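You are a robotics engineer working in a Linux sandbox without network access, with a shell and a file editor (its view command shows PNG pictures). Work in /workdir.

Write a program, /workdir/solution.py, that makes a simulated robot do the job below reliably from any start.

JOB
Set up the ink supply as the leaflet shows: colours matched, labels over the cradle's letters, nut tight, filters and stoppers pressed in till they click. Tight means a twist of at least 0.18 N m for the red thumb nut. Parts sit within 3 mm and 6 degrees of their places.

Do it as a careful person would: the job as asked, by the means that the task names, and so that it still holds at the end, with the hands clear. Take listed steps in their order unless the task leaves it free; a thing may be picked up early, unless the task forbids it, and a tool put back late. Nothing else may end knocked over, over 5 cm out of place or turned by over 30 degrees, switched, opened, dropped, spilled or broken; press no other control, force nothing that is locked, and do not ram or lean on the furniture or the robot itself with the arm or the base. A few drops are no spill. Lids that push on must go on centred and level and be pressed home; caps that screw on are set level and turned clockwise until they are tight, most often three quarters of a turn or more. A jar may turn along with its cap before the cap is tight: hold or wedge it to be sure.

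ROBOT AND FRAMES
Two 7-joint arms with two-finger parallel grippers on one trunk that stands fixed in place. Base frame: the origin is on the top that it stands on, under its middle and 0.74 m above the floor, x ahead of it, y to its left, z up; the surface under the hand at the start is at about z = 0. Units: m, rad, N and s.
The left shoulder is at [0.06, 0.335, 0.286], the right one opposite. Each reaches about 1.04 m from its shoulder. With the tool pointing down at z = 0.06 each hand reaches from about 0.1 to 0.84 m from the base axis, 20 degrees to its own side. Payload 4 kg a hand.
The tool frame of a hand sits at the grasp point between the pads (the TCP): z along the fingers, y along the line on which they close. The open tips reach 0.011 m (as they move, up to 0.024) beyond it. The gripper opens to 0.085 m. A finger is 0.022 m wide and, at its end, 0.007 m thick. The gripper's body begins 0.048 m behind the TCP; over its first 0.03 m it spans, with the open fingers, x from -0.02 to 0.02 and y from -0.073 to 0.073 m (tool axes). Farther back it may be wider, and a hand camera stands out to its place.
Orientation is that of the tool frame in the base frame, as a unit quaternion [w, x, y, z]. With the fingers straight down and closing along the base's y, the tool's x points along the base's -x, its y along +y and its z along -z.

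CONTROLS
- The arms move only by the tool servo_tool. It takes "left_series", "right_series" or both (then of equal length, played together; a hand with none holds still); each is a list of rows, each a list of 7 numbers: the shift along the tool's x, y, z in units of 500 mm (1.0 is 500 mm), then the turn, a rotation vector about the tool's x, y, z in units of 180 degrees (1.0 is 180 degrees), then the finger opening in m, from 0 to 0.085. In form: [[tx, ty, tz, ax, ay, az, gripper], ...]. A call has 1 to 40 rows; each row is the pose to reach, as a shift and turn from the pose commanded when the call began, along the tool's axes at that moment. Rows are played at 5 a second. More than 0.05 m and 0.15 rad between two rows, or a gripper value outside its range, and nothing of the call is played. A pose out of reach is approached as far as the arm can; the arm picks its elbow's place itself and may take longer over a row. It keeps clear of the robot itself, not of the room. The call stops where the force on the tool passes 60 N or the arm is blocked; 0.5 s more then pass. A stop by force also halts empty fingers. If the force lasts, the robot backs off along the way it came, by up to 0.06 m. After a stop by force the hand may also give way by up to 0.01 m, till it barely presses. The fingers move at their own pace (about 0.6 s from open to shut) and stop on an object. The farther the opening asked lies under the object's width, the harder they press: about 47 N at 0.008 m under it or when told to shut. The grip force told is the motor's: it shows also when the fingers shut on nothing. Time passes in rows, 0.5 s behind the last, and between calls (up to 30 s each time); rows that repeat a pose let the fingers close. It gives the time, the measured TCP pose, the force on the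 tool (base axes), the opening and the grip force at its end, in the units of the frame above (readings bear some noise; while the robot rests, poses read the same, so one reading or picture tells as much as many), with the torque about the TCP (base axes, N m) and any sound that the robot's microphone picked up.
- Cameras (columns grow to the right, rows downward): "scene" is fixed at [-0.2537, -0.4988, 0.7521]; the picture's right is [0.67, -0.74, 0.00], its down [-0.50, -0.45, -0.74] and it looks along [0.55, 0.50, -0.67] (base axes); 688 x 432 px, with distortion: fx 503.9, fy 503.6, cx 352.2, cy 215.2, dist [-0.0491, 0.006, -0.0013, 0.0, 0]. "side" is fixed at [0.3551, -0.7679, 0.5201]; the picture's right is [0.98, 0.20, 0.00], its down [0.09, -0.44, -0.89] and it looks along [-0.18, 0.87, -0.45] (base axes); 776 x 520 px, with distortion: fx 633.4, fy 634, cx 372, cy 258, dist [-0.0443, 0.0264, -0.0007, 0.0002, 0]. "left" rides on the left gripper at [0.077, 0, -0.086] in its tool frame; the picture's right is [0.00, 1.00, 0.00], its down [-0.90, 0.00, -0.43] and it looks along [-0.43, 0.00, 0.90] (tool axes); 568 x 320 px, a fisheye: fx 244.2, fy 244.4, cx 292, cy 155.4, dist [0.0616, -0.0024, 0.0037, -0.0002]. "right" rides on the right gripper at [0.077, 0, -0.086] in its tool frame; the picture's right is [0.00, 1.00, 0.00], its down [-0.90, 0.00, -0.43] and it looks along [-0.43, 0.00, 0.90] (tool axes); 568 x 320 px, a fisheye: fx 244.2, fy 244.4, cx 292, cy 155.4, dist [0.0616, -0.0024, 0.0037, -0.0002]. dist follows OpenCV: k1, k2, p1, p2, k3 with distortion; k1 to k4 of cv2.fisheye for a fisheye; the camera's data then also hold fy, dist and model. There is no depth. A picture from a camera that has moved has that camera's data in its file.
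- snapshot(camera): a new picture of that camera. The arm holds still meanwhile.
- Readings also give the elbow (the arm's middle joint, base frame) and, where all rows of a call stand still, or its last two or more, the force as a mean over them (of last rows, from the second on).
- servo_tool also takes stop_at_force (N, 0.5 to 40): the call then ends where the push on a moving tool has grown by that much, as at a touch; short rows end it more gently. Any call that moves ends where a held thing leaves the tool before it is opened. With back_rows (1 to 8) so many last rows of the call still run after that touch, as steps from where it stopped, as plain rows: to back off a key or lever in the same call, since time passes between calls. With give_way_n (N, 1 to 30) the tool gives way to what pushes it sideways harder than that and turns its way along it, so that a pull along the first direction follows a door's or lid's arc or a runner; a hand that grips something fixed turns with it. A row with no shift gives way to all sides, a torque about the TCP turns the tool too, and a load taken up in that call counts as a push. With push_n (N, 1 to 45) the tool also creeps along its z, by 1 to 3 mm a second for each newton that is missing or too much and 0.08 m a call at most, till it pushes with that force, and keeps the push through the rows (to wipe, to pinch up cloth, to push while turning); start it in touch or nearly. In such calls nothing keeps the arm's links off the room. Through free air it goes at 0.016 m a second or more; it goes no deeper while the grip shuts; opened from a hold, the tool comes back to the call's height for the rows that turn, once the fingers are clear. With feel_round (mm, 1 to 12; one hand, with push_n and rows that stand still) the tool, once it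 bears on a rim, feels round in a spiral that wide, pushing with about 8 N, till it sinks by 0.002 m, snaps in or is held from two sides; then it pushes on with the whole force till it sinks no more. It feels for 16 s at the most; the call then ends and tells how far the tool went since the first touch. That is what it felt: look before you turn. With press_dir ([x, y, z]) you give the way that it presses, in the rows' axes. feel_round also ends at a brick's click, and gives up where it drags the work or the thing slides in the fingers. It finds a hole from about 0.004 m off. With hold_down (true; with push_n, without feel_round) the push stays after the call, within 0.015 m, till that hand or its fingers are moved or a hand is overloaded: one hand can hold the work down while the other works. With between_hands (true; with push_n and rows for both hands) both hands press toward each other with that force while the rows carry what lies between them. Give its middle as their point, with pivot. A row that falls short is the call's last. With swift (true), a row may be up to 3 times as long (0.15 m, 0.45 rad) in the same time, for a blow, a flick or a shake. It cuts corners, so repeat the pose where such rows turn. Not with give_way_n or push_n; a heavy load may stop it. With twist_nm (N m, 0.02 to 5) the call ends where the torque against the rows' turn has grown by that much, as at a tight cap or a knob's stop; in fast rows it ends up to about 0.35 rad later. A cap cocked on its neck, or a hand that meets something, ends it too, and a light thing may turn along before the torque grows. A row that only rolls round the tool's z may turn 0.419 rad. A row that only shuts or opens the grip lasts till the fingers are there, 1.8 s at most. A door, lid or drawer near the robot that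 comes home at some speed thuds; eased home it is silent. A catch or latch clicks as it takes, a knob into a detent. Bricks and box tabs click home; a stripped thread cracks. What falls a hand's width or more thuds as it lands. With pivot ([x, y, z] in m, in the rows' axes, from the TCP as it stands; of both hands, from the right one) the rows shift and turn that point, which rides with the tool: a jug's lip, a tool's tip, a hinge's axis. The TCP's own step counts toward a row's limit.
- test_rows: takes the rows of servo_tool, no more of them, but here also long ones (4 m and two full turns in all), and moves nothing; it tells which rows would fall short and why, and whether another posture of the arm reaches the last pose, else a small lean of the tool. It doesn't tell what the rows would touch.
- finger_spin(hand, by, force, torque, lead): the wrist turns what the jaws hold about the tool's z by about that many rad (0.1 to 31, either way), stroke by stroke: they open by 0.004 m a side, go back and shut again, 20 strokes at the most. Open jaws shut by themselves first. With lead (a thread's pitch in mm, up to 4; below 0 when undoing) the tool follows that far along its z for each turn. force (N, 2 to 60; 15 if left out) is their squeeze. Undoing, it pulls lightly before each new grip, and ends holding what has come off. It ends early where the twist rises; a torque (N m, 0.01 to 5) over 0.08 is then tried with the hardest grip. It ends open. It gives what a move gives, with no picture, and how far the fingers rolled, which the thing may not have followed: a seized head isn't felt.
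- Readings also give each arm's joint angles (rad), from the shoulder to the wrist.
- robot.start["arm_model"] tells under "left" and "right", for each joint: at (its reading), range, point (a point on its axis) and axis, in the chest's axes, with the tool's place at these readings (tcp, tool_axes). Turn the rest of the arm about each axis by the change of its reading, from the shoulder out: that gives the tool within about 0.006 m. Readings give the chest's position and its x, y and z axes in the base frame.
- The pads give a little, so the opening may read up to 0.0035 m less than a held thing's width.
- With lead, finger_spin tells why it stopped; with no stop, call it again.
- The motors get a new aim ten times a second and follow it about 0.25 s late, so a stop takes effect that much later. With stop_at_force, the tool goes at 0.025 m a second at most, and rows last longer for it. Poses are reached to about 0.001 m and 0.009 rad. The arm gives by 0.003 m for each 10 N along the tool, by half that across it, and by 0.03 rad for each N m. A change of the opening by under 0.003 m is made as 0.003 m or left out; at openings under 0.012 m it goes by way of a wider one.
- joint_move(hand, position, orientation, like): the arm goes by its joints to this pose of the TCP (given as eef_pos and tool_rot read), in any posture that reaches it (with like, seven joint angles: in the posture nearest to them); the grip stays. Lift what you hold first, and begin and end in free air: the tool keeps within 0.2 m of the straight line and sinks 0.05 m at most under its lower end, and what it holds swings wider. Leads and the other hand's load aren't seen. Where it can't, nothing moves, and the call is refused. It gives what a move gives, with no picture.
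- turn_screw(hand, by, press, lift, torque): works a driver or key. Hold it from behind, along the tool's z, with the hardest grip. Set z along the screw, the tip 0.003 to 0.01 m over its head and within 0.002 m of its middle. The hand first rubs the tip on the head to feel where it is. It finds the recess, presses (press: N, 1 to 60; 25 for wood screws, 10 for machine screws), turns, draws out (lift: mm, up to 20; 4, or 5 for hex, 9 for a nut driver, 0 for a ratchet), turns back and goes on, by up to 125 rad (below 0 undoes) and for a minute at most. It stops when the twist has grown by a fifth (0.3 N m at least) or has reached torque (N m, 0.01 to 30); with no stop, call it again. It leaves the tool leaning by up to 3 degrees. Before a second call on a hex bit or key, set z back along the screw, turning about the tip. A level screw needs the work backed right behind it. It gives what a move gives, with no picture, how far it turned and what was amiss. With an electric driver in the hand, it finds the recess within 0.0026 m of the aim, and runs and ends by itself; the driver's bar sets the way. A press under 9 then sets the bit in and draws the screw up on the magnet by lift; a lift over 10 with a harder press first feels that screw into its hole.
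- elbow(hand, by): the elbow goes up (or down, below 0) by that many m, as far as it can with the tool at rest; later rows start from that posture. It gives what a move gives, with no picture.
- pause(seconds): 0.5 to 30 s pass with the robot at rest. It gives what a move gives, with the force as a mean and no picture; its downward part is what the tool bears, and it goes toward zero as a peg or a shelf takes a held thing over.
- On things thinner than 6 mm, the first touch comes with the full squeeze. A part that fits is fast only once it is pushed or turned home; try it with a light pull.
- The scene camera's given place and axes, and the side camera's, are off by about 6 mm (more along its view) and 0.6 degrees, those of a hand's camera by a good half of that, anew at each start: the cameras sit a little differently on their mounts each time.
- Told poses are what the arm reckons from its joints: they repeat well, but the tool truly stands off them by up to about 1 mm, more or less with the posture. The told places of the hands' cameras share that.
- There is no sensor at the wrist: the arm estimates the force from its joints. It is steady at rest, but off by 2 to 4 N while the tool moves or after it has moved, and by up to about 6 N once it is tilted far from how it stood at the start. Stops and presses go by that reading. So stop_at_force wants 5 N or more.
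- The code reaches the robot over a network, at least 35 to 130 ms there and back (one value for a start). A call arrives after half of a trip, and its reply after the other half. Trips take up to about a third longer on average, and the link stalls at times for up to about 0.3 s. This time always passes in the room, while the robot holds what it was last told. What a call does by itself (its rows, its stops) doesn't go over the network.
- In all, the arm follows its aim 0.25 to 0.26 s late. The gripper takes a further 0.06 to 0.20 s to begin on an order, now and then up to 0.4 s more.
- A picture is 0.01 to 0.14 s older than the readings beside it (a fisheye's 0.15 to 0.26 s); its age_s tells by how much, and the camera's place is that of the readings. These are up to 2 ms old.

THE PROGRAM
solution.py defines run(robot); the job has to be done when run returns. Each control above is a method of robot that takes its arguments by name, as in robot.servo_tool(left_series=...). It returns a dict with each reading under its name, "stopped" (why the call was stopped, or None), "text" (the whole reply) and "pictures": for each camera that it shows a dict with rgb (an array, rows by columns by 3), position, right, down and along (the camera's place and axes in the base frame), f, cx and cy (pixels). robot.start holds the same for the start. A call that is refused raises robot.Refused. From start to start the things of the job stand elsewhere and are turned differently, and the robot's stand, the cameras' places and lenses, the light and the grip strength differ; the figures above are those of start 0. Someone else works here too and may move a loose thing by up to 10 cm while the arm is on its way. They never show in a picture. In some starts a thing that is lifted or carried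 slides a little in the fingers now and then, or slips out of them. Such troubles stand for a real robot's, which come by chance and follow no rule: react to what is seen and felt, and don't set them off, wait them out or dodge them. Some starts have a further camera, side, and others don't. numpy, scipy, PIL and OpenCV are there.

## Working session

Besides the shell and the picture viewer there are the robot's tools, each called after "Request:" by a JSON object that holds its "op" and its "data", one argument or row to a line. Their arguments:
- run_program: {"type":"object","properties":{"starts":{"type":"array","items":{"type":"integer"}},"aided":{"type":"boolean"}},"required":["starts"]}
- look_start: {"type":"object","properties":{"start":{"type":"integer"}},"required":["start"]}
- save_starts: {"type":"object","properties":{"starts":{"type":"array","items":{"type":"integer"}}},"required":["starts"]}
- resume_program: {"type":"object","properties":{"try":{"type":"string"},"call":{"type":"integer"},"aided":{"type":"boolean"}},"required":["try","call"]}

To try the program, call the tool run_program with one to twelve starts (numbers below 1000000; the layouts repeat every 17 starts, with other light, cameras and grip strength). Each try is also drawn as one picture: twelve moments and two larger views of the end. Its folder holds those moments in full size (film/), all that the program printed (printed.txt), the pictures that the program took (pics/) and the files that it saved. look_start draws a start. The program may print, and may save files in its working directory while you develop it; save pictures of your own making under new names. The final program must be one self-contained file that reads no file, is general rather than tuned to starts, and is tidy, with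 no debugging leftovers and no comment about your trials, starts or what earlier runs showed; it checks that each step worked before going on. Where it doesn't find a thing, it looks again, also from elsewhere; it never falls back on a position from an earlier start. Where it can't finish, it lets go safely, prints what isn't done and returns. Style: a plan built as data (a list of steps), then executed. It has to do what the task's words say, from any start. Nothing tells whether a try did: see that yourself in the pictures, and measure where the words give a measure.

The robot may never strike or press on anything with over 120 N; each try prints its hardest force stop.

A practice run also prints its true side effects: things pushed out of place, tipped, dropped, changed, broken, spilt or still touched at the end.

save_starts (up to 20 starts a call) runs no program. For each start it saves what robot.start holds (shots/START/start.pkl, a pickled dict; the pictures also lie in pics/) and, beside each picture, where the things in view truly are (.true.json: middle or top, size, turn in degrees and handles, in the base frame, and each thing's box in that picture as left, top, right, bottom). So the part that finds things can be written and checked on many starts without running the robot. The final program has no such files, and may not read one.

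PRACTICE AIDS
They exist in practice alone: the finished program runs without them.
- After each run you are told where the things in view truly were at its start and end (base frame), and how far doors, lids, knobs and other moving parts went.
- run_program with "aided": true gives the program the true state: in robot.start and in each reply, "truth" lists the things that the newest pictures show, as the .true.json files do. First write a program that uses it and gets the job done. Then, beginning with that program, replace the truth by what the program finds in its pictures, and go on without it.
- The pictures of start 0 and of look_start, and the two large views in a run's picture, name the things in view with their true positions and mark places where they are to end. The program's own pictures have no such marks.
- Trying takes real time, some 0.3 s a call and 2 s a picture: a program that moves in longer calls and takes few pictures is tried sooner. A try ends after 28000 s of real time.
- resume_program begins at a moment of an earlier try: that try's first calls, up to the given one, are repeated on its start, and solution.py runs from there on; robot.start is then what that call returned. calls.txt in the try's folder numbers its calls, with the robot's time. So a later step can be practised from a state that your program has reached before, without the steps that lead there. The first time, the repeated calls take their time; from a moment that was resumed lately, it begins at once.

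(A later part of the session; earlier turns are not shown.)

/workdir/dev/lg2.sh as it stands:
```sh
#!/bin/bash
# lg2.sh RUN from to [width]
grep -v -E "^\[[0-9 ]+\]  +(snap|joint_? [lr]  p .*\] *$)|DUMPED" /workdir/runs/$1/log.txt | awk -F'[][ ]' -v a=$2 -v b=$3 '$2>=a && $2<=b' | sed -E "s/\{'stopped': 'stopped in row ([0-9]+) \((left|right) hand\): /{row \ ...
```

```bash
cd /workdir && bash dev/lg2.sh 029_start55 164 184 170; echo; bash dev/lg2.sh 029_start55 316 328 170; echo; bash dev/lg2.sh 029_start55 384 427 330 | grep -v servo; echo;  bash dev/lg2.sh 029_start62 262 275 170; echo; bash dev/lg2.sh 029_start66 256 296 190
```

```text
[169 432] located magenta tank [254.22 290.04 51.68] z[-0. -0. 1.] yaw 167.9 ERR [-0.8 1. 0.7] tilt 0/0
[169 432] plan 0s magenta tank right cost 0.9 final 1 lean 0 w 48.0+12 goal [241.21 42.68 63. ] z[0. 0. 1.] yaw 140.9
[173 439] confirm magenta tank 0.00 n 214 moved [ 0.17 -0.57 -0.54] [-0.28 0.35 -0.95] ERR [-0.6 0.5 0.1] tilt 0/0
[173 439] TROUBLE the magenta tank is no longer where it was
[181 451] located magenta tank [254.32 290.29 51.67] z[-0. -0. 1.] yaw 167.8 ERR [-0.7 1.3 0.7] tilt 0/0
[181 451] plan 0s magenta tank right cost 1.6 final 1 lean 0 w 48.0+12 goal [241.21 42.68 63. ] z[0. 0. 1.] yaw 140.9

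[317 889] servo l p [150.1 95.9 156.2] F [-1. 4. 23.] w 0.0 {'heard': 'snap'} 
[318 890] press: 1
[319 892] FITTED filter of the black tank
[324 899] located filter of the cyan tank [ 234.41 -183.81 24.19] z[0. 0. 1.] yaw 0.0 ERR [-0.6 0.2 -0.2] tilt 0/0
[324 899] plan 1s filter of the cyan tank left cost 0.4 final 1 lean 0 w 16.0+12 goal [261.23 4.78 122. ] z[0. 0. 1.] yaw -129.4
[326 902] confirm filter of the cyan tank 0.00 n 124 moved [ 0.01 -0.03 -0.15] [ 0.19 0.12 -0. ] ERR [-0.6 0.2 -0.4] tilt 0/0
[326 902] TROUBLE the filter of the cyan tank is no longer where it was

[393 1043] press: 1
[394 1044] FITTED filter of the yellow tank
[427 1128] search 3833s: [('filter of', [234, -184, 24]), ('filter of', [392, -165, 17]), ('black sto', [142, -150, 16]), ('cyan stop', [72, -138, 7]), ('yellow st', [103, -237, 7]), ('magenta s', [86, -181, 7])]

[271 819] located filter of the black tank [ 368.24 -277.71 17.39] z[-0.69 -0.73 -0. ] yaw -23.8 ERR [-1.5 -0.4 0.4] tilt 91/90
[271 819] plan 4s filter of the black tank left cost 6.3 final 0 lean 77 w 18.9+12 goal [405.44 9.73 17. ] z[0.81 0.59 0. ] yaw -144.0
[273 826] confirm filter of the black tank 0.00 n 128 moved [0.87 0.04 0.09] [ 0.48 -0.46 -0.2 ] ERR [-0.6 -0.4 0.5] tilt 91/91
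[273 826] TROUBLE the filter of the black tank is no longer where it was

[257 768] confirm filter of the black tank 0.59 n 124 moved [-0.11 -0.33 -0.12] [0.2 0.43 0.37] ERR [-0.3 1.6 0. ] tilt 91/90
[259 772] servo r {saf: 7} p [ 391.7 -296.7 36.2] F [-1. -1. 2.] w 28.4 
[261 776] servo r {saf: 25} p [ 391.4 -296.8 76.5] F [ 1. -1. 0.] w 15.5 
[265 788] in_hand 0.61 n 97 moved [1.27 0.25 1.29] [ 0.29 11.06 0.27] ERR [-0.7 3. 0.6] tilt 1/11
[265 788] base_in ['0.56/137', '0.66/87'] moved [ 0.86 -0.22 0.17] [0.03 0. 0.19] load rel [-0.62 -2.75 28.05] mm [-7.85 9.36 74.56] deg
[267 792] servo r {saf: 7} p [ 422.3 -223.7 148. ] F [-2. -0. 2.] w 15.5 
[268 792] in_hand 0.63 n 93 moved [-0.19 -0.05 0.09] [-0.02 1.15 -0.07] ERR [-1.1 2.6 -0.1] tilt 12/1
[268 792] base_in ['0.56/163', '0.71/60'] moved [ 0.69 -0.21 0.28] [0.08 0.04 0.04] load rel [ 0.57 0.15 10.05] mm [-0.46 0.86 74.86] deg
[271 797] servo r {saf: 7} p [ 422.7 -223.4 144. ] F [-2. -0. 2.] w 15.5 {row 8 FORCE} 
[271 797] lower: short 5.7
[272 804] servo r {'push_n': 9, 'feel_round': 3, } p [ 428.2 -224.6 138.1] F [-1. -1. 0.] w 15.5 {row 5 it sank and bears again, or is held from two sides} ['the right tool went since the fi
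[273 805] servo r {saf: 7} p [ 428.3 -224.6 138. ] F [-1. -1. 0.] w 15.5 {row 5 FORCE} 
[273 805] lower: short 0.3
[274 805] in_hand 0.66 n 97 moved [-1.06 -0.2 0.93] [-0.45 1.45 -0.34] ERR [-1.3 2.3 -1.8] tilt 12/3
[274 805] base_in ['0.59/171', '0.66/65'] moved [ 0.33 -0.2 -0.11] [0.12 0.09 0.06] load rel [-1.35 5.84 -0.71] mm [-1.19 3.04 75.15] deg
[274 805] TROUBLE the filter of the black tank caught on its way in
[276 809] plan 0s filter of the black tank right cost 0.0 final 1 lean 36 w 16.0+12 goal [ 409.21 -209.76 122. ] z[0. 0. 1.] yaw -59.8
[278 810] in_hand 0.59 n 99 moved [ 1.2 0.08 -1.08] [-0.04 -2.41 0.03] ERR [-0.9 3.6 0.2] tilt 15/2
[278 810] base_in ['0.58/148', '0.68/62'] moved [0.26 0.13 0.05] [ 0.05 0.02 -0.14] load rel [-0.45 0.4 28.89] mm [ 1.28 -2.32 60.17] deg
[279 813] servo r {saf: 7} p [ 418. -226. 148.2] F [-1. -1. 2.] w 15.5 
[280 813] in_hand 0.60 n 99 moved [-0.04 0.08 0.07] [0.32 0.15 0.24] ERR [-0.6 3.2 -0.2] tilt 13/1
[280 813] base_in ['0.56/166', '0.76/80'] moved [ 0.55 -0.25 -0.16] [ 0.11 0.1 -0.44] load rel [ 0.5 -0.4 10.78] mm [-0.4 -0.42 60.46] deg
[284 819] servo r {saf: 7} p [ 418.1 -226.2 143.5] F [ 0. -1. 2.] w 15.5 {row 7 FORCE} 
[284 819] lower: short 6.1
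[285 828] servo r {'push_n': 9, 'feel_round': 3, } p [ 418. -224.5 137.3] F [-0. -3. 1.] w 15.5 {row 5 it sank and bears again, or is held from two sides} ['the right tool went since the fir
[286 830] servo r {saf: 7} p [ 418.3 -224.6 137.2] F [-0. -3. 2.] w 15.5 {row 5 FORCE} 
[286 830] lower: short 0.5
[287 830] in_hand 0.67 n 100 moved [-1.1 -0.02 -0.38] [-0.24 -1.77 -0.17] ERR [ 0.4 2.6 -1.1] tilt 2/0
[287 830] base_in ['0.58/164', '0.65/70'] moved [ 0.8 -0.18 -0.11] [0.05 0.09 0.08] load rel [ 0.2 -0.83 -0.04] mm [ 0.17 0.36 61.54] deg
[291 841] servo r {saf: 7} p [ 409.5 -209.7 157.9] F [-1. -1. 5.] w 0.0 {row 22 FORCE; the'} 
```

```bash
cd /workdir && wc -l src/*.py && cat src/a_head.py src/b_shapes.py
```

```text
   260 src/a_head.py
   106 src/b_shapes.py
   354 src/c_vision.py
   180 src/d_arm.py
   195 src/e_bench.py
   221 src/f_pilot.py
   279 src/g_grips.py
   344 src/h_finder.py
   305 src/i_fitter.py
  2244 total
"""Set up the ink supply: tanks, clamp bar, thumb nut, air filters, stoppers."""
import itertools
from collections import Counter
from collections.abc import Callable
from contextlib import contextmanager, suppress
from dataclasses import dataclass, replace
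from functools import cached_property, lru_cache

import cv2
import numpy as np
from scipy.linalg import block_diag
from scipy.spatial import ConvexHull
from scipy.spatial.transform import Rotation

MM = 0.001
DEG = np.pi / 180
X, Y, Z = np.eye(3)
HANDS = ("left", "right")


class Trouble(Exception):
    """A move or a look did not go as meant; the step may be tried again."""


# ---------------------------------------------------------------- geometry

def unit(v):
    v = np.asarray(v, float)
    return v / np.maximum(np.linalg.norm(v, axis=-1, keepdims=True), 1e-12)


def turn(rotvec):
    return Rotation.from_rotvec(rotvec).as_matrix()


def rotvec(R):
    return Rotation.from_matrix(R).as_rotvec()


def angle(a, b):
    return float(np.arccos(np.clip(unit(a) @ unit(b), -1, 1)))


def swing(a, b):
    """The shortest turn that takes direction a to direction b."""
    axis = np.cross(a, b)
    if np.linalg.norm(axis) < 1e-9:
        axis = np.cross(a, X if abs(a[0]) < 0.9 else Y)
    return turn(unit(axis) * angle(a, b))


class Pose:
    """A rigid frame: axes R, origin p.  `a @ b` chains frames, `a(points)` maps points."""

    def __init__(self, R=None, p=(0, 0, 0)):
        self.R = np.eye(3) if R is None else np.array(R, float)
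        self.p = np.array(p, float)

    def __matmul__(self, other):
        return Pose(self.R @ other.R, self(other.p))

    def __call__(self, points):
        return np.asarray(points) @ self.R.T + self.p

    def inv(self):
        return Pose(self.R.T, -self.R.T @ self.p)

    def shifted(self, by):
        return Pose(self.R, self.p + by)

    def turned(self, by):
        """Turned about its own origin by a rotation vector of the parent frame."""
        return Pose(turn(by) @ self.R, self.p)

    def gap(self, other):
        return np.linalg.norm(other.p - self.p), np.linalg.norm(rotvec(self.R.T @ other.R))

    @property
    def yaw(self):
        return np.arctan2(self.R[1, 0], self.R[0, 0])


def upright(p, yaw=0.0):
    return Pose(turn(Z * yaw), p)


def spins(count):
    return [upright((0, 0, 0), 2 * np.pi * k / count) for k in range(count)]


class Solids:
    """Boxes and cylinders (round about their own z), for sight lines and clearances."""

    def __init__(self, R=(), c=(), half=(), round_=()):
        self.R = np.reshape(R, (-1, 3, 3))
        self.c = np.reshape(c, (-1, 3))
        self.half = np.reshape(half, (-1, 3))
        self.round = np.array(round_, bool)

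    def __add__(self, other):
        return Solids(np.r_[self.R, other.R], np.r_[self.c, other.c],
                      np.r_[self.half, other.half], np.r_[self.round, other.round])

    def placed(self, pose):
        return Solids(pose.R @ self.R, pose(self.c), self.half, self.round)

    def grown(self, by):
        return Solids(self.R, self.c, self.half + by, self.round)

    def __getitem__(self, keep):
        return Solids(self.R[keep], self.c[keep], self.half[keep], self.round[keep])

    @property
    def tops(self):
        return self.c[:, 2] + (np.abs(self.R[:, 2]) * self.half).sum(1)

    def near(self, point, radius):
        beyond = np.maximum(np.abs(self._local(point)[..., 0]) - self.half.T, 0)
        return self[np.linalg.norm(beyond, axis=0) < radius]

    def under(self, point, radius):
        """Those that stand upright below the point, or within the radius of there."""
        beyond = np.maximum(np.abs(self._local(point)[:2, :, 0]) - self.half.T[:2], 0)
        return self[(np.linalg.norm(beyond, axis=0) < radius) & (self.R[:, 2, 2] ** 2 > 0.98) & (self.tops < point[2])]

    def _local(self, points):
        """The points in each solid's own frame, indexed by axis, solid and point."""
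        axes = self.R.transpose(2, 0, 1)
        return axes @ np.reshape(points, (-1, 3)).T - (axes * self.c).sum(2, keepdims=True)

    def distance(self, points):
        """Signed distance of each point from the nearest solid."""
        q = np.abs(self._local(points))
        q[0, self.round] = np.sqrt(q[0, self.round] ** 2 + q[1, self.round] ** 2)
        q[1, self.round] = 0
        q -= self.half.T[..., None]
        inside = np.minimum(q.max(0), 0)
        return (np.sqrt((np.maximum(q, 0, out=q) ** 2).sum(0)) + inside).min(0, initial=1)

    def hide(self, eye, points):
        """Which points lie behind a solid, seen from the eye."""
        o, half = self._local(eye), self.half.T[..., None]
        d = self._local(points) - o + 1e-12
        a, b = (-half - o) / d, (half - o) / d
        enter, leave = np.minimum(a, b).max(0), np.maximum(a, b).min(0)
        dd, od = (d[:2] ** 2).sum(0), (o[:2] * d[:2]).sum(0)
        disc = od ** 2 - dd * ((o[:2] ** 2).sum(0) - half[0] ** 2)
        root, ring = np.sqrt(np.maximum(disc, 0)), self.round[:, None]
        enter = np.where(ring, np.maximum(enter, (-od - root) / dd), enter)
        leave = np.where(ring, np.minimum(leave, (-od + root) / dd), leave)
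        return ((enter < leave) & (enter < 1) & (leave > 0)).any(0)

    def skins(self, step, faces=True):
        """For each solid, points spread over its faces, or else only along its edges."""
        out = []
        for R, c, half, ring in zip(self.R, self.c, self.half, self.round):
            counts = np.maximum(np.ceil(2 * half / step).astype(int) + 1, [5 * ring, 5 * ring, 0])
            g = np.stack(np.meshgrid(*[np.linspace(-1, 1, n) for n in counts]), -1).reshape(-1, 3)
            g = g[(np.abs(g) > 0.999).sum(1) >= (1 if faces else 2)]
            if ring:
                g[:, :2] = unit(g[:, :2]) * np.abs(g[:, :2]).max(1, keepdims=True)
            out.append((g * half) @ R.T + c)
        return out

    def skin(self, step, faces=True):
        return np.concatenate(self.skins(step, faces))


def box(xs, ys, zs):
    """A box between the given limits, in millimetres."""
    lim = np.array([xs, ys, zs], float) * MM
    return Solids(np.eye(3), lim.mean(1), np.ptp(lim, axis=1) / 2, [False])


def cylinder(x, y, radius, zs):
    solid = box((x - radius, x + radius), (y - radius, y + radius), zs)
    return Solids(solid.R, solid.c, solid.half, [True])


def beam(a, b, width, depth, round_=False):
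    """A bar from a to b, `width` across along x as far as it can be; in millimetres."""
    a, b = np.array(a, float), np.array(b, float)
    half = np.array([width, depth, np.linalg.norm(b - a)]) / 2
    return Solids(swing(Z, b - a), (a + b) / 2 * MM, half * MM, [round_])


class Shape:
    """A part's solids and the edges that a camera sees on it (built in millimetres)."""

    def __init__(self, step):
        self.step = step
        self.solids = Solids()
        self.points, self.tangents, self.bulges = np.zeros((3, 0, 3))
        self.flanks, self.rounding = [], 0.0

    @cached_property
    def core(self):
        """The solids, shrunk so that all edges lie outside them."""
        return self.solids.grown(-(0.05 + 0.3 * self.rounding) * MM)

    def _add(self, points, tangents, bulge=0.0):
        """A rounded edge is given by the middle of its rounding, and the `bulge` from there to its crest."""
        self.points = np.r_[self.points, points * MM]
        self.tangents = np.r_[self.tangents, np.broadcast_to(unit(tangents), points.shape)]
        self.bulges = np.r_[self.bulges, np.broadcast_to(bulge * MM, points.shape)]

    def line(self, a, b, bulge=0.0):
        a, b = np.array(a, float), np.array(b, float)
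        n = int(np.clip(np.linalg.norm(b - a) / self.step, 1, 40))
        self._add(a + (np.arange(n)[:, None] + 0.75) / (n + 0.5) * (b - a), b - a, bulge)

    def loop(self, corners):
        for a, b in zip(corners, corners[1:] + corners[:1]):
            self.line(a, b)

    def rectangle(self, xs, ys, z):
        self.loop([(xs[i], ys[j], z) for i, j in ((0, 0), (1, 0), (1, 1), (0, 1))])

    def ring(self, x, y, radius, z):
        n = max(16, int(2 * np.pi * radius / self.step))
        t = np.arange(n) * 2 * np.pi / n
        self._add(np.c_[x + radius * np.cos(t), y + radius * np.sin(t), 0 * t + z],
                  np.c_[-np.sin(t), np.cos(t), 0 * t])

    def block(self, xs, ys, zs, foot=True, rounding=0.0):
        self.solids, self.rounding = self.solids + box(xs, ys, zs), max(self.rounding, rounding)
        middle, half = np.mean([xs, ys, zs], 1), np.ptp([xs, ys, zs], axis=1) / 2 - rounding
        for way in np.array(list(itertools.product((-1, 0, 1), repeat=3))):
            if np.abs(way).sum() == 2 and (foot or way[2] >= 0):
                self.line(middle + half * (way - (way == 0)), middle + half * (way + (way == 0)), rounding * unit(way))

    def lathe(self, profile, x=0.0, y=0.0, rims=None):
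        """A turned piece from (radius, z) pairs; `rims` picks those that show as rings."""
        for (r0, z0), (r1, z1) in zip(profile, profile[1:]):
            self.solids += cylinder(x, y, min(r0, r1), (z0, z1))
            n = max(1, int((z1 - z0) / self.step))
            for t in (np.arange(n) + 0.75) / (n + 0.5):
                self.flanks.append([x, y, z0 + t * (z1 - z0), r0 + t * (r1 - r0), (r1 - r0) / (z1 - z0)])
        for k in range(len(profile)) if rims is None else rims:
            self.ring(x, y, *profile[k])

    def edges(self, eye):
        """Points and tangents of all edges, with the outlines of turned pieces from this eye."""
        across = unit(np.cross(eye - self.points, self.tangents))
        radius, share = np.linalg.norm(self.bulges, axis=1, keepdims=True), (across * self.bulges).sum(1, keepdims=True)
        outline = np.abs(share) > 0.7 * radius
        points, tangents = [self.points + np.where(outline, np.sign(share) * radius * across, self.bulges)], [self.tangents]
        if self.flanks:
            f = np.array(self.flanks)
            centre, radius, slope = f[:, :3] * MM, f[:, 3] * MM, f[:, 4]
            d = eye - centre
            cosine = (radius + slope * d[:, 2]) / np.maximum(np.hypot(d[:, 0], d[:, 1]), 1e-9)
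            ok = np.abs(cosine) < 0.9
            for side in (-1, 1):
                t = np.arctan2(d[ok, 1], d[ok, 0]) + side * np.arccos(cosine[ok])
                out = np.c_[np.cos(t), np.sin(t), 0 * t]
                points.append(centre[ok] + radius[ok, None] * out)
                tangents.append(unit(Z + slope[ok, None] * out))
        return np.concatenate(points), np.concatenate(tangents)


# ---------------------------------------------------------------- the kit and the hand (mm)

SLOT_X = {"cyan": -72.3, "magenta": -34.15, "yellow": 34.15, "black": 72.3}
SLOT_FLOOR, CRADLE_TOP, POST_TOP = 12, 44.5, 117
TANK_HEIGHT, PORT_HEIGHT, PORT_Y = 84, 12, 15.7
RACK_TOP, HOLE_Y = 19, (-276, -234, -192, -150)
BOARD_TOP, PITCH = 9 * MM, 1 * MM


def board_shape():
    """The kit board with its rack and the rests for the bar; x runs away from the robot."""
    s = Shape(8)
    s.block((-140, 140), (-310, 310), (0, 9), foot=False)
    s.block((-108, -12), (-296, -130), (9, RACK_TOP), foot=False)
    for y in HOLE_Y:
        s.ring(-30, y, 2.9, RACK_TOP)
        s.ring(-90, y, 4.3, RACK_TOP)
    for y in (-246, -174):
        s.solids += box((94, 126), (y - 4, y + 4), (9, 18))
    return s


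def cradle_shape():
    """Origin under the middle; the letters face -y."""
    s = Shape(3)
    s.block((-105, 105), (-45, 45), (0, 10), foot=False)
    s.block((-98.5, 98.5), (-31.15, 31.15), (10, CRADLE_TOP), foot=False)
    for x in SLOT_X.values():
        s.rectangle((x - 15.7, x + 15.7), (-24.7, 24.7), CRADLE_TOP)
    s.lathe([(6, CRADLE_TOP), (6, 93)], rims=[1])
    s.lathe([(2.9, 93), (2.9, POST_TOP)], rims=[])
    return s


def tank_shape():
    """Origin in the middle of the body; the label and the wide port are at -y."""
    s, top = Shape(2.5), TANK_HEIGHT / 2
    s.block((-15, 15), (-24, 24), (-top, top), rounding=1.1)
    for y, outer, bore in ((-PORT_Y, 6.7, 4.75), (PORT_Y, 5.3, 3.3)):
        s.lathe([(outer, top), (outer, top + PORT_HEIGHT)], y=y, rims=[1])
        s.ring(0, y, bore, top + PORT_HEIGHT)
    s.loop([(x, -24, z) for x, z in ((-12.3, -4.5), (12.3, -4.5), (12.3, 37.5), (-12.3, 37.5))])
    return s


def bar_shape():
    s = Shape(1.2)
    s.block((-90, 90), (-7, 7), (-5, 5))
    for z in (-5, 5):
        s.ring(0, 0, 3.5, z)
    return s


def nut_shape():
    """The narrow boss at -z bears on the bar."""
    s = Shape(1.5)
    s.lathe([(8, -8), (8, -3.7)], rims=[0])
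    s.lathe([(13.4, -3.7), (13.4, 7.2)])
    s.solids += cylinder(0, 0, 12.6, (0, 8))
    for z in (-8, 8):
        s.ring(0, 0, 2.8, z)
    return s


def filter_shape():
    """Origin in the body; the longer, chamfered spigot at -z goes into the tank."""
    s = Shape(1)
    s.lathe([(8, -5), (8, 5)])
    s.lathe([(2.75, 5), (2.75, 11.15)], rims=[1])
    s.lathe([(1.5, -12), (2.75, -10.7), (2.75, -5)], rims=[0])
    return s


def stopper_shape():
    """Origin in the head; the plug is at -z."""
    s = Shape(1)
    s.lathe([(7.1, -6), (7.1, 5.3), (6.4, 6)], rims=[0, 2])
    s.lathe([(2.8, -13), (4, -11.2), (4, -6)], rims=[0])
    return s


def tip_reach(opening):
    """How far the finger tips stand out beyond the TCP (m)."""
    return np.sqrt(0.0564 ** 2 - (opening / 2 - 0.006) ** 2) - 0.032


def finger_solids(opening):
    """The pads with their backing, and the links that carry them, in the tool frame."""
    y, tip = opening / MM / 2, tip_reach(opening) / MM
    knuckle = (0, 66, -66 - 0.62 * y)
    pad = box((-11, 11), (y, y + 7), (tip - 38, tip)) + box((-8, 8), (y + 7, y + 13), (tip - 44, tip - 7))
    links = (box((-14, 14), (y + 2, y + 31), (tip - 58, tip - 42))
             + beam((0, y + 25, tip - 50), knuckle, 28, 14) + beam((0, 30, -88), knuckle, 18, 14)
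             + beam((0, y + 7, tip - 44), (0, 13, -82), 39, 12))
    mirror = upright((0, 0, 0), np.pi)
    return pad + pad.placed(mirror), links + links.placed(mirror)


PALM = box((-16, 16), (-38, 38), (-106, -49))
WRIST = (cylinder(0, 0, 39, (-200, -104)) + cylinder(0, 0, 47, (-350, -200))
         + box((-57, -30), (-14, 14), (-123, -84)) + box((30, 82), (-48, 48), (-168, -138))
         + beam((80, 0, -88), (93, 0, -116), 28, 28) + beam((35, 0, -125), (78, 0, -107), 10, 10))
CAMERA_MOUNT = Pose(Rotation.from_matrix([[0, -0.9031, -0.4294], [1, 0, 0], [0, -0.4294, 0.9031]]).as_matrix(),
                    (0.0768, 0, -0.0858))
```

```bash
cd /workdir && cat src/c_vision.py
```

```text
# ---------------------------------------------------------------- seeing

class Lens:
    """What is learnt about one hand camera: how it sits on its mount, and its colour cast."""

    def __init__(self):
        self.error = np.zeros(6)
        self.gains = None

    @property
    def correction(self):
        return Pose(turn(self.error[3:]), self.error[:3])


class View:
    """One picture of a hand camera."""

    def __init__(self, picture, lens, opening):
        self.lens, self.opening = lens, opening
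        self.rgb = np.asarray(picture["rgb"], np.uint8)
        axes = np.array([picture["right"], picture["down"], picture["along"]]).T
        self.told = Pose(Rotation.from_matrix(axes).as_matrix(), picture["position"])
        self.tool = self.told @ CAMERA_MOUNT.inv()
        self.focal = np.array([picture["f"], picture["fy"]])
        self.centre = np.array([picture["cx"], picture["cy"]])
        self.bend = np.r_[np.asarray(picture["dist"])[3::-1], 1]
        pads, links = finger_solids(opening)
        self.fingers = (pads.grown(0.8 * MM) + (links + PALM).grown(2.5 * MM)).placed(self.tool)
        self.smooth = cv2.GaussianBlur(self.rgb.astype(np.float32), (0, 0), 0.7)
        rough = np.linalg.norm(self.smooth[:, 1:] - self.smooth[:, :-1], axis=2)
        self.grain = float(np.median(rough[:, 100:-100]))
        lit = cv2.blur(self.smooth.max(2), (5, 5)) > 12
        rows, columns = np.indices(lit.shape)
        radius = np.hypot(columns - self.centre[0], rows - self.centre[1])
        self.inside = radius < np.percentile(radius[lit], 99.9) - 8

    @property
    def camera(self):
        return self.told @ self.lens.correction

    def project(self, points):
        c = self.camera.inv()(points)
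        r = np.hypot(c[..., 0], c[..., 1]) + 1e-12
        theta = np.minimum(np.arctan2(r, c[..., 2]), 1.6)
        scale = theta * np.polyval(self.bend, theta ** 2) / r
        return c[..., :2] * scale[..., None] * self.focal + self.centre

    def slopes(self, points, normals):
        """Pixels that each point moves along its normal for a metre along each base axis."""
        uv = self.project(points)
        return np.stack([((self.project(points + 1e-5 * a) - uv) * normals).sum(-1) / 1e-5 for a in (X, Y, Z)], -1)

    def ray(self, uv):
        xy = (np.asarray(uv) - self.centre) / self.focal
        theta = bent = np.linalg.norm(xy) + 1e-12
        for _ in range(8):
            theta = bent / np.polyval(self.bend, theta ** 2)
        return self.camera.R @ np.r_[xy / bent * np.sin(theta), np.cos(theta)]

    def on_level(self, uv, z):
        ray, eye = self.ray(uv), self.camera.p
        return eye + ray * (z - eye[2]) / min(ray[2], -1e-3)

    def pixel_size(self, point):
        return np.linalg.norm(point - self.camera.p) / self.focal[0]

    def sample(self, image, uv):
        uv = np.asarray(uv, np.float32).reshape(-1, np.shape(uv)[-2], 2)
        return cv2.remap(image.astype(np.float32, copy=False), uv[..., 0], uv[..., 1], cv2.INTER_LINEAR)

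    def sees(self, points, screens=None):
        uv = self.project(points)
        size = np.array(self.inside.shape[::-1])
        pixel = np.clip(uv, 0, size - 1).astype(int)
        framed = ((uv > 4) & (uv < size - 5)).all(-1) & self.inside[pixel[:, 1], pixel[:, 0]]
        solids = self.fingers if screens is None else self.fingers + screens
        return framed & ~solids.hide(self.camera.p, points)

    def shadow(self, solids):
        """The pixels that the solids cover."""
        mask = np.zeros(self.inside.shape, np.uint8)
        for points in solids.skins(0.04, faces=False):
            if (self.camera.inv()(points)[:, 2] > 0).any():
                cv2.fillConvexPoly(mask, cv2.convexHull(np.round(self.project(points)).astype(np.int32)), 1)
        return mask > 0

    @cached_property
    def clear(self):
        return self.inside & ~self.shadow(self.fingers)

    @cached_property
    def balanced(self):
        """Colours with the cast taken out, judged by the grey things that fill most of a wide view."""
        if self.lens.gains is None:
            pixels = self.smooth[self.clear]
            pixels = pixels[pixels.mean(1) > np.median(pixels.mean(1))]
            cast = np.median(pixels / pixels.mean(1, keepdims=True), axis=0)
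            self.lens.gains = (1 / cast).astype(np.float32)
        return self.smooth * self.lens.gains

    @lru_cache(64)
    def likeness(self, colour, size=0.0):
        """For each pixel, from 0 to 1, how much it looks like a thing of this colour and at most this size."""
        hue, vivid, bright = cv2.split(cv2.cvtColor(self.balanced, cv2.COLOR_RGB2HSV))
        if colour in HUES:
            middle, spread, low, high = HUES[colour]
            like = (np.abs((hue - middle + 180) % 360 - 180) < spread) & (vivid > low) & (vivid <= high) & (bright > 28)
            return like.astype(np.float32)
        kernel = np.ones((int(size * self.focal[0] / max(self.told.p[2] - 0.02, 0.08)) | 1,) * 2, np.uint8)
        lighter = cv2.morphologyEx(np.log(self.balanced[..., 2] + 8), cv2.MORPH_TOPHAT, kernel)
        white = np.clip((lighter - 0.15) / 0.3, 0, 1) * np.clip((0.32 - vivid) / 0.12, 0, 1)
        if colour == "white":
            return white
        if colour == "cream":       # a little warmer than the greys, far less so than the board
            red, green, blue = cv2.split(np.log(cv2.GaussianBlur(self.balanced, (0, 0), 0.6) + 2))
            warmth, tint = red - blue, 2 * green - red - blue
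            pale = np.clip((0.26 - warmth) / 0.08, 0, 1) * np.clip((0.14 - np.abs(tint - 0.02)) / 0.05, 0, 1)
            warm = np.clip((warmth - 0.025) / 0.025, 0, 1) * (bright > 45)
            return np.maximum(cv2.morphologyEx(warm * pale, cv2.MORPH_OPEN, np.ones((3, 3))), warm * white)
        darker = cv2.morphologyEx(np.log(bright + 8), cv2.MORPH_BLACKHAT, kernel)
        black = np.clip((darker - 0.2 - 0.7 * vivid) / 0.3, 0, 1) * np.clip((0.47 - vivid) / 0.12, 0, 1)
        return np.maximum(black, 0.3 * white)       # black shines

    def plan_view(self, image, z, xs, ys, veil=False):
        """The image laid flat on the level z, rows along x and columns along y; and where that is valid."""
        uv = self.project(np.stack(np.meshgrid(xs, ys, [z], indexing="ij"), -1)[:, :, 0])
        return self.sample(image, uv), self.sample(self.clear & ~np.asarray(veil), uv) > 0.99


# hue and its spread in degrees, least and most saturation
HUES = {"cyan": (197, 16, 0.42, 1), "magenta": (332, 20, 0.33, 1), "yellow": (52, 10, 0.55, 1),
        "red": (2, 12, 0.48, 1), "brown": (27, 16, 0.2, 0.62)}


def find_edges(view, shape, pose, screens, reach):
    """For each visible edge point of the shape, the nearest colour step across it in the picture."""
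    eye = pose.inv()(view.camera.p)
    points, tangents = shape.edges(eye)
    own = shape.core.hide(eye, points + unit(eye - points) * 0.3 * MM)
    keep = ~own & view.sees(pose(points), screens)
    points, tangents = pose(points[keep]), tangents[keep] @ pose.R.T
    if not len(points):
        return points, np.zeros((0, 2)), np.zeros(0), np.zeros(0)
    uv = view.project(points)
    along = unit(view.project(points + 1e-4 * tangents) - uv)
    normals = along[:, ::-1] * [-1, 1]
    steps = np.arange(-reach - 1, reach + 1.01, 0.5)
    line = uv[:, None] + steps[:, None] * normals[:, None]
    profile = sum(view.sample(view.smooth, line + k * along[:, None]) for k in (-0.9, 0, 0.9)) / 3
    rise, steps = np.linalg.norm(profile[:, 2:] - profile[:, :-2], axis=2), steps[1:-1]
    left, here, right = rise[:, :-2], rise[:, 1:-1], rise[:, 2:]
    merit = np.sqrt(here) * np.exp(-(steps[1:-1] / reach) ** 2) * ((here >= left) & (here >= right))
    best = np.arange(len(uv)), merit.argmax(1)
    bend = np.minimum(left[best] - 2 * here[best] + right[best], -1e-6)
    offsets = steps[1:-1][best[1]] + np.clip(0.25 * (left[best] - right[best]) / bend, -0.5, 0.5)
    strength = np.clip((here[best] - 1.5 * view.grain - 0.5) / (8 + 2 * view.grain), 0, 1) * (merit[best] > 0)
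    return points, normals, offsets, strength


@dataclass
class Fit:
    pose: Pose
    support: float      # share of the visible edges that the pictures bear out
    count: int          # how many edge points were visible


def freedom(shift, tilt, axes=np.eye(3)):
    """How firmly a fit is tied to its first guess: leeway in mm and degrees along the given axes."""
    leeway = np.r_[np.broadcast_to(shift, 3) * MM, np.broadcast_to(tilt, 3) * DEG]
    frame = np.kron(np.eye(2), axes)
    return frame @ np.diag(leeway ** -2.0) @ frame.T


def robust_step(rows, offsets, strength, scale, stiffness, drift):
    """Least squares with outliers played down, and a spring back to the first guess."""
    step = np.zeros(rows.shape[1])
    for width in (2 * scale, scale, scale, scale):
        weight = strength / (1 + ((offsets - rows @ step) / width) ** 2) ** 2 / 0.6 ** 2
        weighted = rows.T * weight
        step = np.linalg.solve(weighted @ rows + stiffness, weighted @ offsets - stiffness @ drift)
    return step


def refine(shape, guess, views, stiffness, screens=None, reaches=(5, 3.5, 2.5, 2, 2), start=None):
    """Move the shape until its edges lie on the edges in the pictures, which may make it seem a little large or small."""
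    pose, stiffness = start or guess, block_diag(stiffness, (0.06 * MM) ** -2)
    for reach in reaches:
        rows, offsets, strengths = [], [], []
        for view in views:
            points, normals, offset, strength = find_edges(view, shape, pose, screens, reach)
            slope = view.slopes(points, normals)
            rows.append(np.c_[slope, np.cross(points - pose.p, slope), (unit(points - pose.p) * slope).sum(1)])
            offsets.append(offset)
            strengths.append(strength)
        rows, offsets, strengths = map(np.concatenate, (rows, offsets, strengths))
        drift = np.r_[pose.p - guess.p, rotvec(pose.R @ guess.R.T), 0]
        step = robust_step(rows, offsets, strengths, 0.35 * reach, stiffness, drift)
        pose = pose.shifted(step[:3]).turned(step[3:6])
    borne_out = np.sqrt(strengths) * np.exp(-((offsets - rows @ step) / 0.8) ** 2)
    return Fit(pose, float(borne_out.sum() / (len(offsets) + 5)), len(offsets))


def refine_round(spread, rings, shape, guess, *how):
    """The fit from the guess; while it is weak, a clearly better one from rings of starts round it takes its place."""
    fit = refine(shape, guess, *how)
    for ring in range(1, rings + 1):
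        if fit.support < 0.62 and fit.count > 60:
            others = [refine(shape, guess.shifted(ring * spread * spin(X)), *how) for spin in spins(6 * ring)]
            fit = max([fit] + [other for other in others if other.support > 1.15 * fit.support], key=lambda f: f.support)
    return fit


def calibrate(lens, views, things):
    """Find how the camera sits on its mount from views of things that stand still on the table.

    `things` lists (shape, pose, screens); the improved poses are returned.  The unknowns are the
    mount's error, each thing's shift and turn, and the arm's own small error in each view."""
    stiffness = block_diag(freedom(3, 0.4), *[freedom((30, 30, 0.3), (0.03, 0.03, 5))] * len(things),
                           *[freedom(0.5, 0.07)] * len(views))
    state = np.r_[lens.error, np.zeros(len(stiffness) - 6)].reshape(-1, 6)
    for rings, reach, scale in [(3, 2, 12), (2, 2, 12), (2, 2, 5), (1, 2, 3), (0, 5, 2), (0, 3, 1), (0, 2, 0.7), (0, 2, 0.7)]:
        rows, offsets, strengths = [], [], []
        for (k, (shape, pose, screens)), (v, view) in itertools.product(enumerate(things, 1), enumerate(views, 1)):
            lens.error = state[0] + state[-v]
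            seen = pose = pose.shifted(state[k, :3]).turned(state[k, 3:])
            if rings:       # at first the views disagree widely, so each has to find the thing by itself
                seen = refine_round(6 * MM, rings, shape, pose, [view], freedom(8, (0.5, 0.5, 3)), screens, (8, 6, 4, 3, 2)).pose
            points, normals, offset, strength = find_edges(view, shape, seen, screens, reach)
            slope = view.slopes(points, normals)
            offset = offset + (slope * (points - (pose @ seen.inv())(points))).sum(1)
            row = np.zeros((len(points), *state.shape))
            row[:, 0] = row[:, -v] = -np.c_[slope @ view.told.R, np.cross(points - view.camera.p, slope) @ view.told.R]
            row[:, k] = np.c_[slope, np.cross(points - pose.p, slope)]
            rows.append(row.reshape(len(points), state.size))
            offsets.append(offset)
            strengths.append(strength)
        step = robust_step(*map(np.concatenate, (rows, offsets, strengths)), scale, stiffness, state.ravel())
        state = state + step.reshape(-1, 6)
    lens.error = state[0]
    return [pose.shifted(s[:3]).turned(s[3:]) for (_, pose, _), s in zip(things, state[1:])]


def in_front(view, screens, point):
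    """The pixels that are hidden by what stands nearer to the camera than the point."""
    eye = view.camera.p
    return view.shadow(screens.near(eye, np.linalg.norm(point - eye)).grown(1.5 * MM)) | ~view.clear


def silhouettes(shape, attitudes, point, slack, floors, evidence):
    """Poses near the point and on one of the floors, best first, whose silhouettes cover the most evidence.

    `evidence` pairs each view with an image that is above zero on the thing and below zero beside it."""
    skins = [skin[ConvexHull(skin).vertices] for skin in shape.solids.skins(1, faces=False)]
    points, cuts = np.concatenate(skins), np.cumsum([len(skin) for skin in skins])[:-1]
    radius = np.linalg.norm(points, axis=1).max()
    step, turned = min(radius / 10, 0.003), points @ attitudes.transpose(0, 2, 1)
    across = np.arange(-slack, slack, step)
    shifts = np.stack(np.meshgrid(across, across, floors), -1).reshape(-1, 3)
    origins = np.c_[np.tile(point[:2], (len(turned), 1)), -turned[..., 2].min(1)]
    scores = np.zeros((len(turned), len(shifts)), np.float32)
    for view, image in evidence:
        size, centre = view.pixel_size(point), view.project(point)
        zoom = min(1.0, 22 * size / radius)
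        half, leeway = int(1.3 * radius / size * zoom) + 1, int((1.5 * slack + 0.5 * radius) / size * zoom) + 1
        window = np.c_[zoom * np.eye(2), half + leeway - zoom * centre]
        patch = cv2.warpAffine(cv2.GaussianBlur(image, (0, 0), 0.4 / zoom), window, (2 * (half + leeway) + 1,) * 2)
        moved = view.project(shifts + point - shifts.mean(0)) - centre
        for score, corners, origin in zip(scores, turned, origins + shifts.mean(0)):
            middle, stencil = view.project(origin), np.zeros((2 * half + 1,) * 2, np.uint8)
            outline = np.round(16 * ((view.project(corners + origin) - middle) * zoom + half)).astype(np.int32)
            for piece in np.split(outline, cuts):
                cv2.fillConvexPoly(stencil, cv2.convexHull(piece), 1, shift=4)
            match = cv2.matchTemplate(patch, stencil.astype(np.float32), cv2.TM_CCORR) * (size / zoom) ** 2
            score += view.sample(match, ((moved + middle - centre) * zoom + leeway).reshape(len(across), -1, 2)).ravel()
    return [Pose(attitudes[k], origins[k] + shifts[scores[k].argmax()]) for k in np.argsort(-scores.max(1))]


def coverage(shape, pose, evidence):
    """How well the silhouette parts the thing's colour from its surroundings: 1 at best, 0 by chance."""
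    inner, outer = [], []
    for view, image in evidence:
        covered, ringed = (view.shadow(shape.solids.grown(by).placed(pose)) for by in (-0.3 * MM, 3.5 * MM))
        inner.append(image[covered & (image != 0)])
        outer.append(image[ringed & ~covered & (image != 0)])
    inner, outer = np.concatenate(inner), np.concatenate(outer)
    return float(inner.mean() - outer.mean()) if len(inner) > 10 and len(outer) > 10 else 0.0


def find_board(views):
    """The kit board: a brown oblong of known size with no brown round it."""
    cell = 0.005
    xs, ys = np.arange(-0.1, 0.9, cell), np.arange(-1.1, 1.1, cell)
    flat = [view.plan_view(view.likeness("brown"), BOARD_TOP, xs, ys) for view in views]
    seen = sum(valid.astype(np.float32) for _, valid in flat)
    brown = (sum(image * valid for image, valid in flat) / np.maximum(seen, 1) - 0.35) * (seen > 0)
    inner, outer = (cv2.boxFilter(brown.astype(np.float32), -1, (int(0.62 / cell) + k, int(0.28 / cell) + k),
                                  normalize=False) for k in (0, 16))
    merit = 3 * inner - 2 * outer
    i, j = np.unravel_index(merit.argmax(), merit.shape)
    fit = max((refine(BOARD, upright((xs[i] + dx, ys[j] + dy, 0)), views, freedom((20, 20, 0.1), (0.02, 0.02, 1)), TRUNK,
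                      (8, 6, 4, 3, 2, 2)) for dx, dy in itertools.product((0, 0.01, -0.01), repeat=2)),
              key=lambda fit: fit.support)
    return fit if inner[i, j] > 0.15 * 0.62 * 0.28 / cell ** 2 and fit.support > 0.2 else None


def cradle_guesses(views, board):
    """Poses at which the empty cradle's top, light with four dark slots, matches the views."""
    cell = 0.002
    xs, ys = board.p[0] + np.arange(-0.32, 0.32, cell), board.p[1] + np.arange(-0.45, 0.45, cell)
    flat = [view.plan_view(np.log(view.balanced.min(2) + 10), BOARD_TOP + CRADLE_TOP * MM, xs, ys) for view in views]
    grid = np.stack(np.meshgrid(*[np.arange(-54, 55) * cell / MM] * 2, indexing="ij"), -1)
    found = []
    for yaw in np.arange(0, 180, 4) * DEG:
        x, y = np.abs(np.moveaxis(grid @ turn(Z * yaw)[:2, :2], -1, 0))
        slots = (y < 24.7) & (np.minimum(np.abs(x - SLOT_X["yellow"]), np.abs(x - SLOT_X["black"])) < 15.7)
        top = (x < 98.5) & (y < 31.15) & ~slots
        rim = (x < 104) & (y < 36) & ~top & ~slots
        pattern = (top / top.sum() - 0.7 * slots / slots.sum() - 0.3 * rim / rim.sum()).astype(np.float32)
        merit = np.max([cv2.filter2D(image, -1, pattern)
                        - 5 * cv2.filter2D((~valid).astype(np.float32), -1, np.abs(pattern))
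                        for image, valid in flat], 0)
        i, j = np.unravel_index(merit.argmax(), merit.shape)
        found.append((merit[i, j], upright((xs[i], ys[j], BOARD_TOP), yaw)))
    return [pose for _, pose in sorted(found, key=lambda item: -item[0])[:5]]


def letter_votes(cradle, views):
    """How much of the cradle's cyan, magenta and yellow squares shows where this pose has them."""
    votes = 0.0
    for view, colour in itertools.product(views, ("cyan", "magenta", "yellow")):
        square = [(SLOT_X[colour] + x, -31.3, z) for x in (-11, -6, 0, 6, 11) for z in (19, 24, 30, 36, 40)]
        points = cradle(np.array(square) * MM)
        facing = -unit(view.camera.p - points[12]) @ cradle.R[:, 1] > 0.15
        votes += facing * (view.sample(view.likeness(colour), view.project(points))[0] * view.sees(points)).mean()
    return votes


def label_votes(tank, views, screens):
    """Above zero where the pictures show the label on the side where this pose has it, or none on the other."""
    votes = 0.0
    for view, side in itertools.product(views, (-1, 1)):
        label, plain = (tank(np.array([(x, 24.1 * side, z) for x in (-9.5, 9.5) for z in zs]) * MM)
                        for zs in ((0, 8, 16, 24, 32), (-7, -8, -11, -14)))
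        facing = side * unit(view.camera.p - label[2]) @ tank.R[:, 1]
        seen = [view.sample(view.balanced, view.project(p))[0].min(1)[view.sees(p, screens)] for p in (label, plain)]
        if facing > 0.1 and min(map(len, seen)) >= 3:
            paler = np.log((np.median(seen[0]) + 8) / (np.median(seen[1]) + 8))
            votes -= side * min(3 * facing, 1) * np.clip((paler - 0.4) / 0.3, -1, 1)
    return votes


BOARD, CRADLE = board_shape(), cradle_shape()
```

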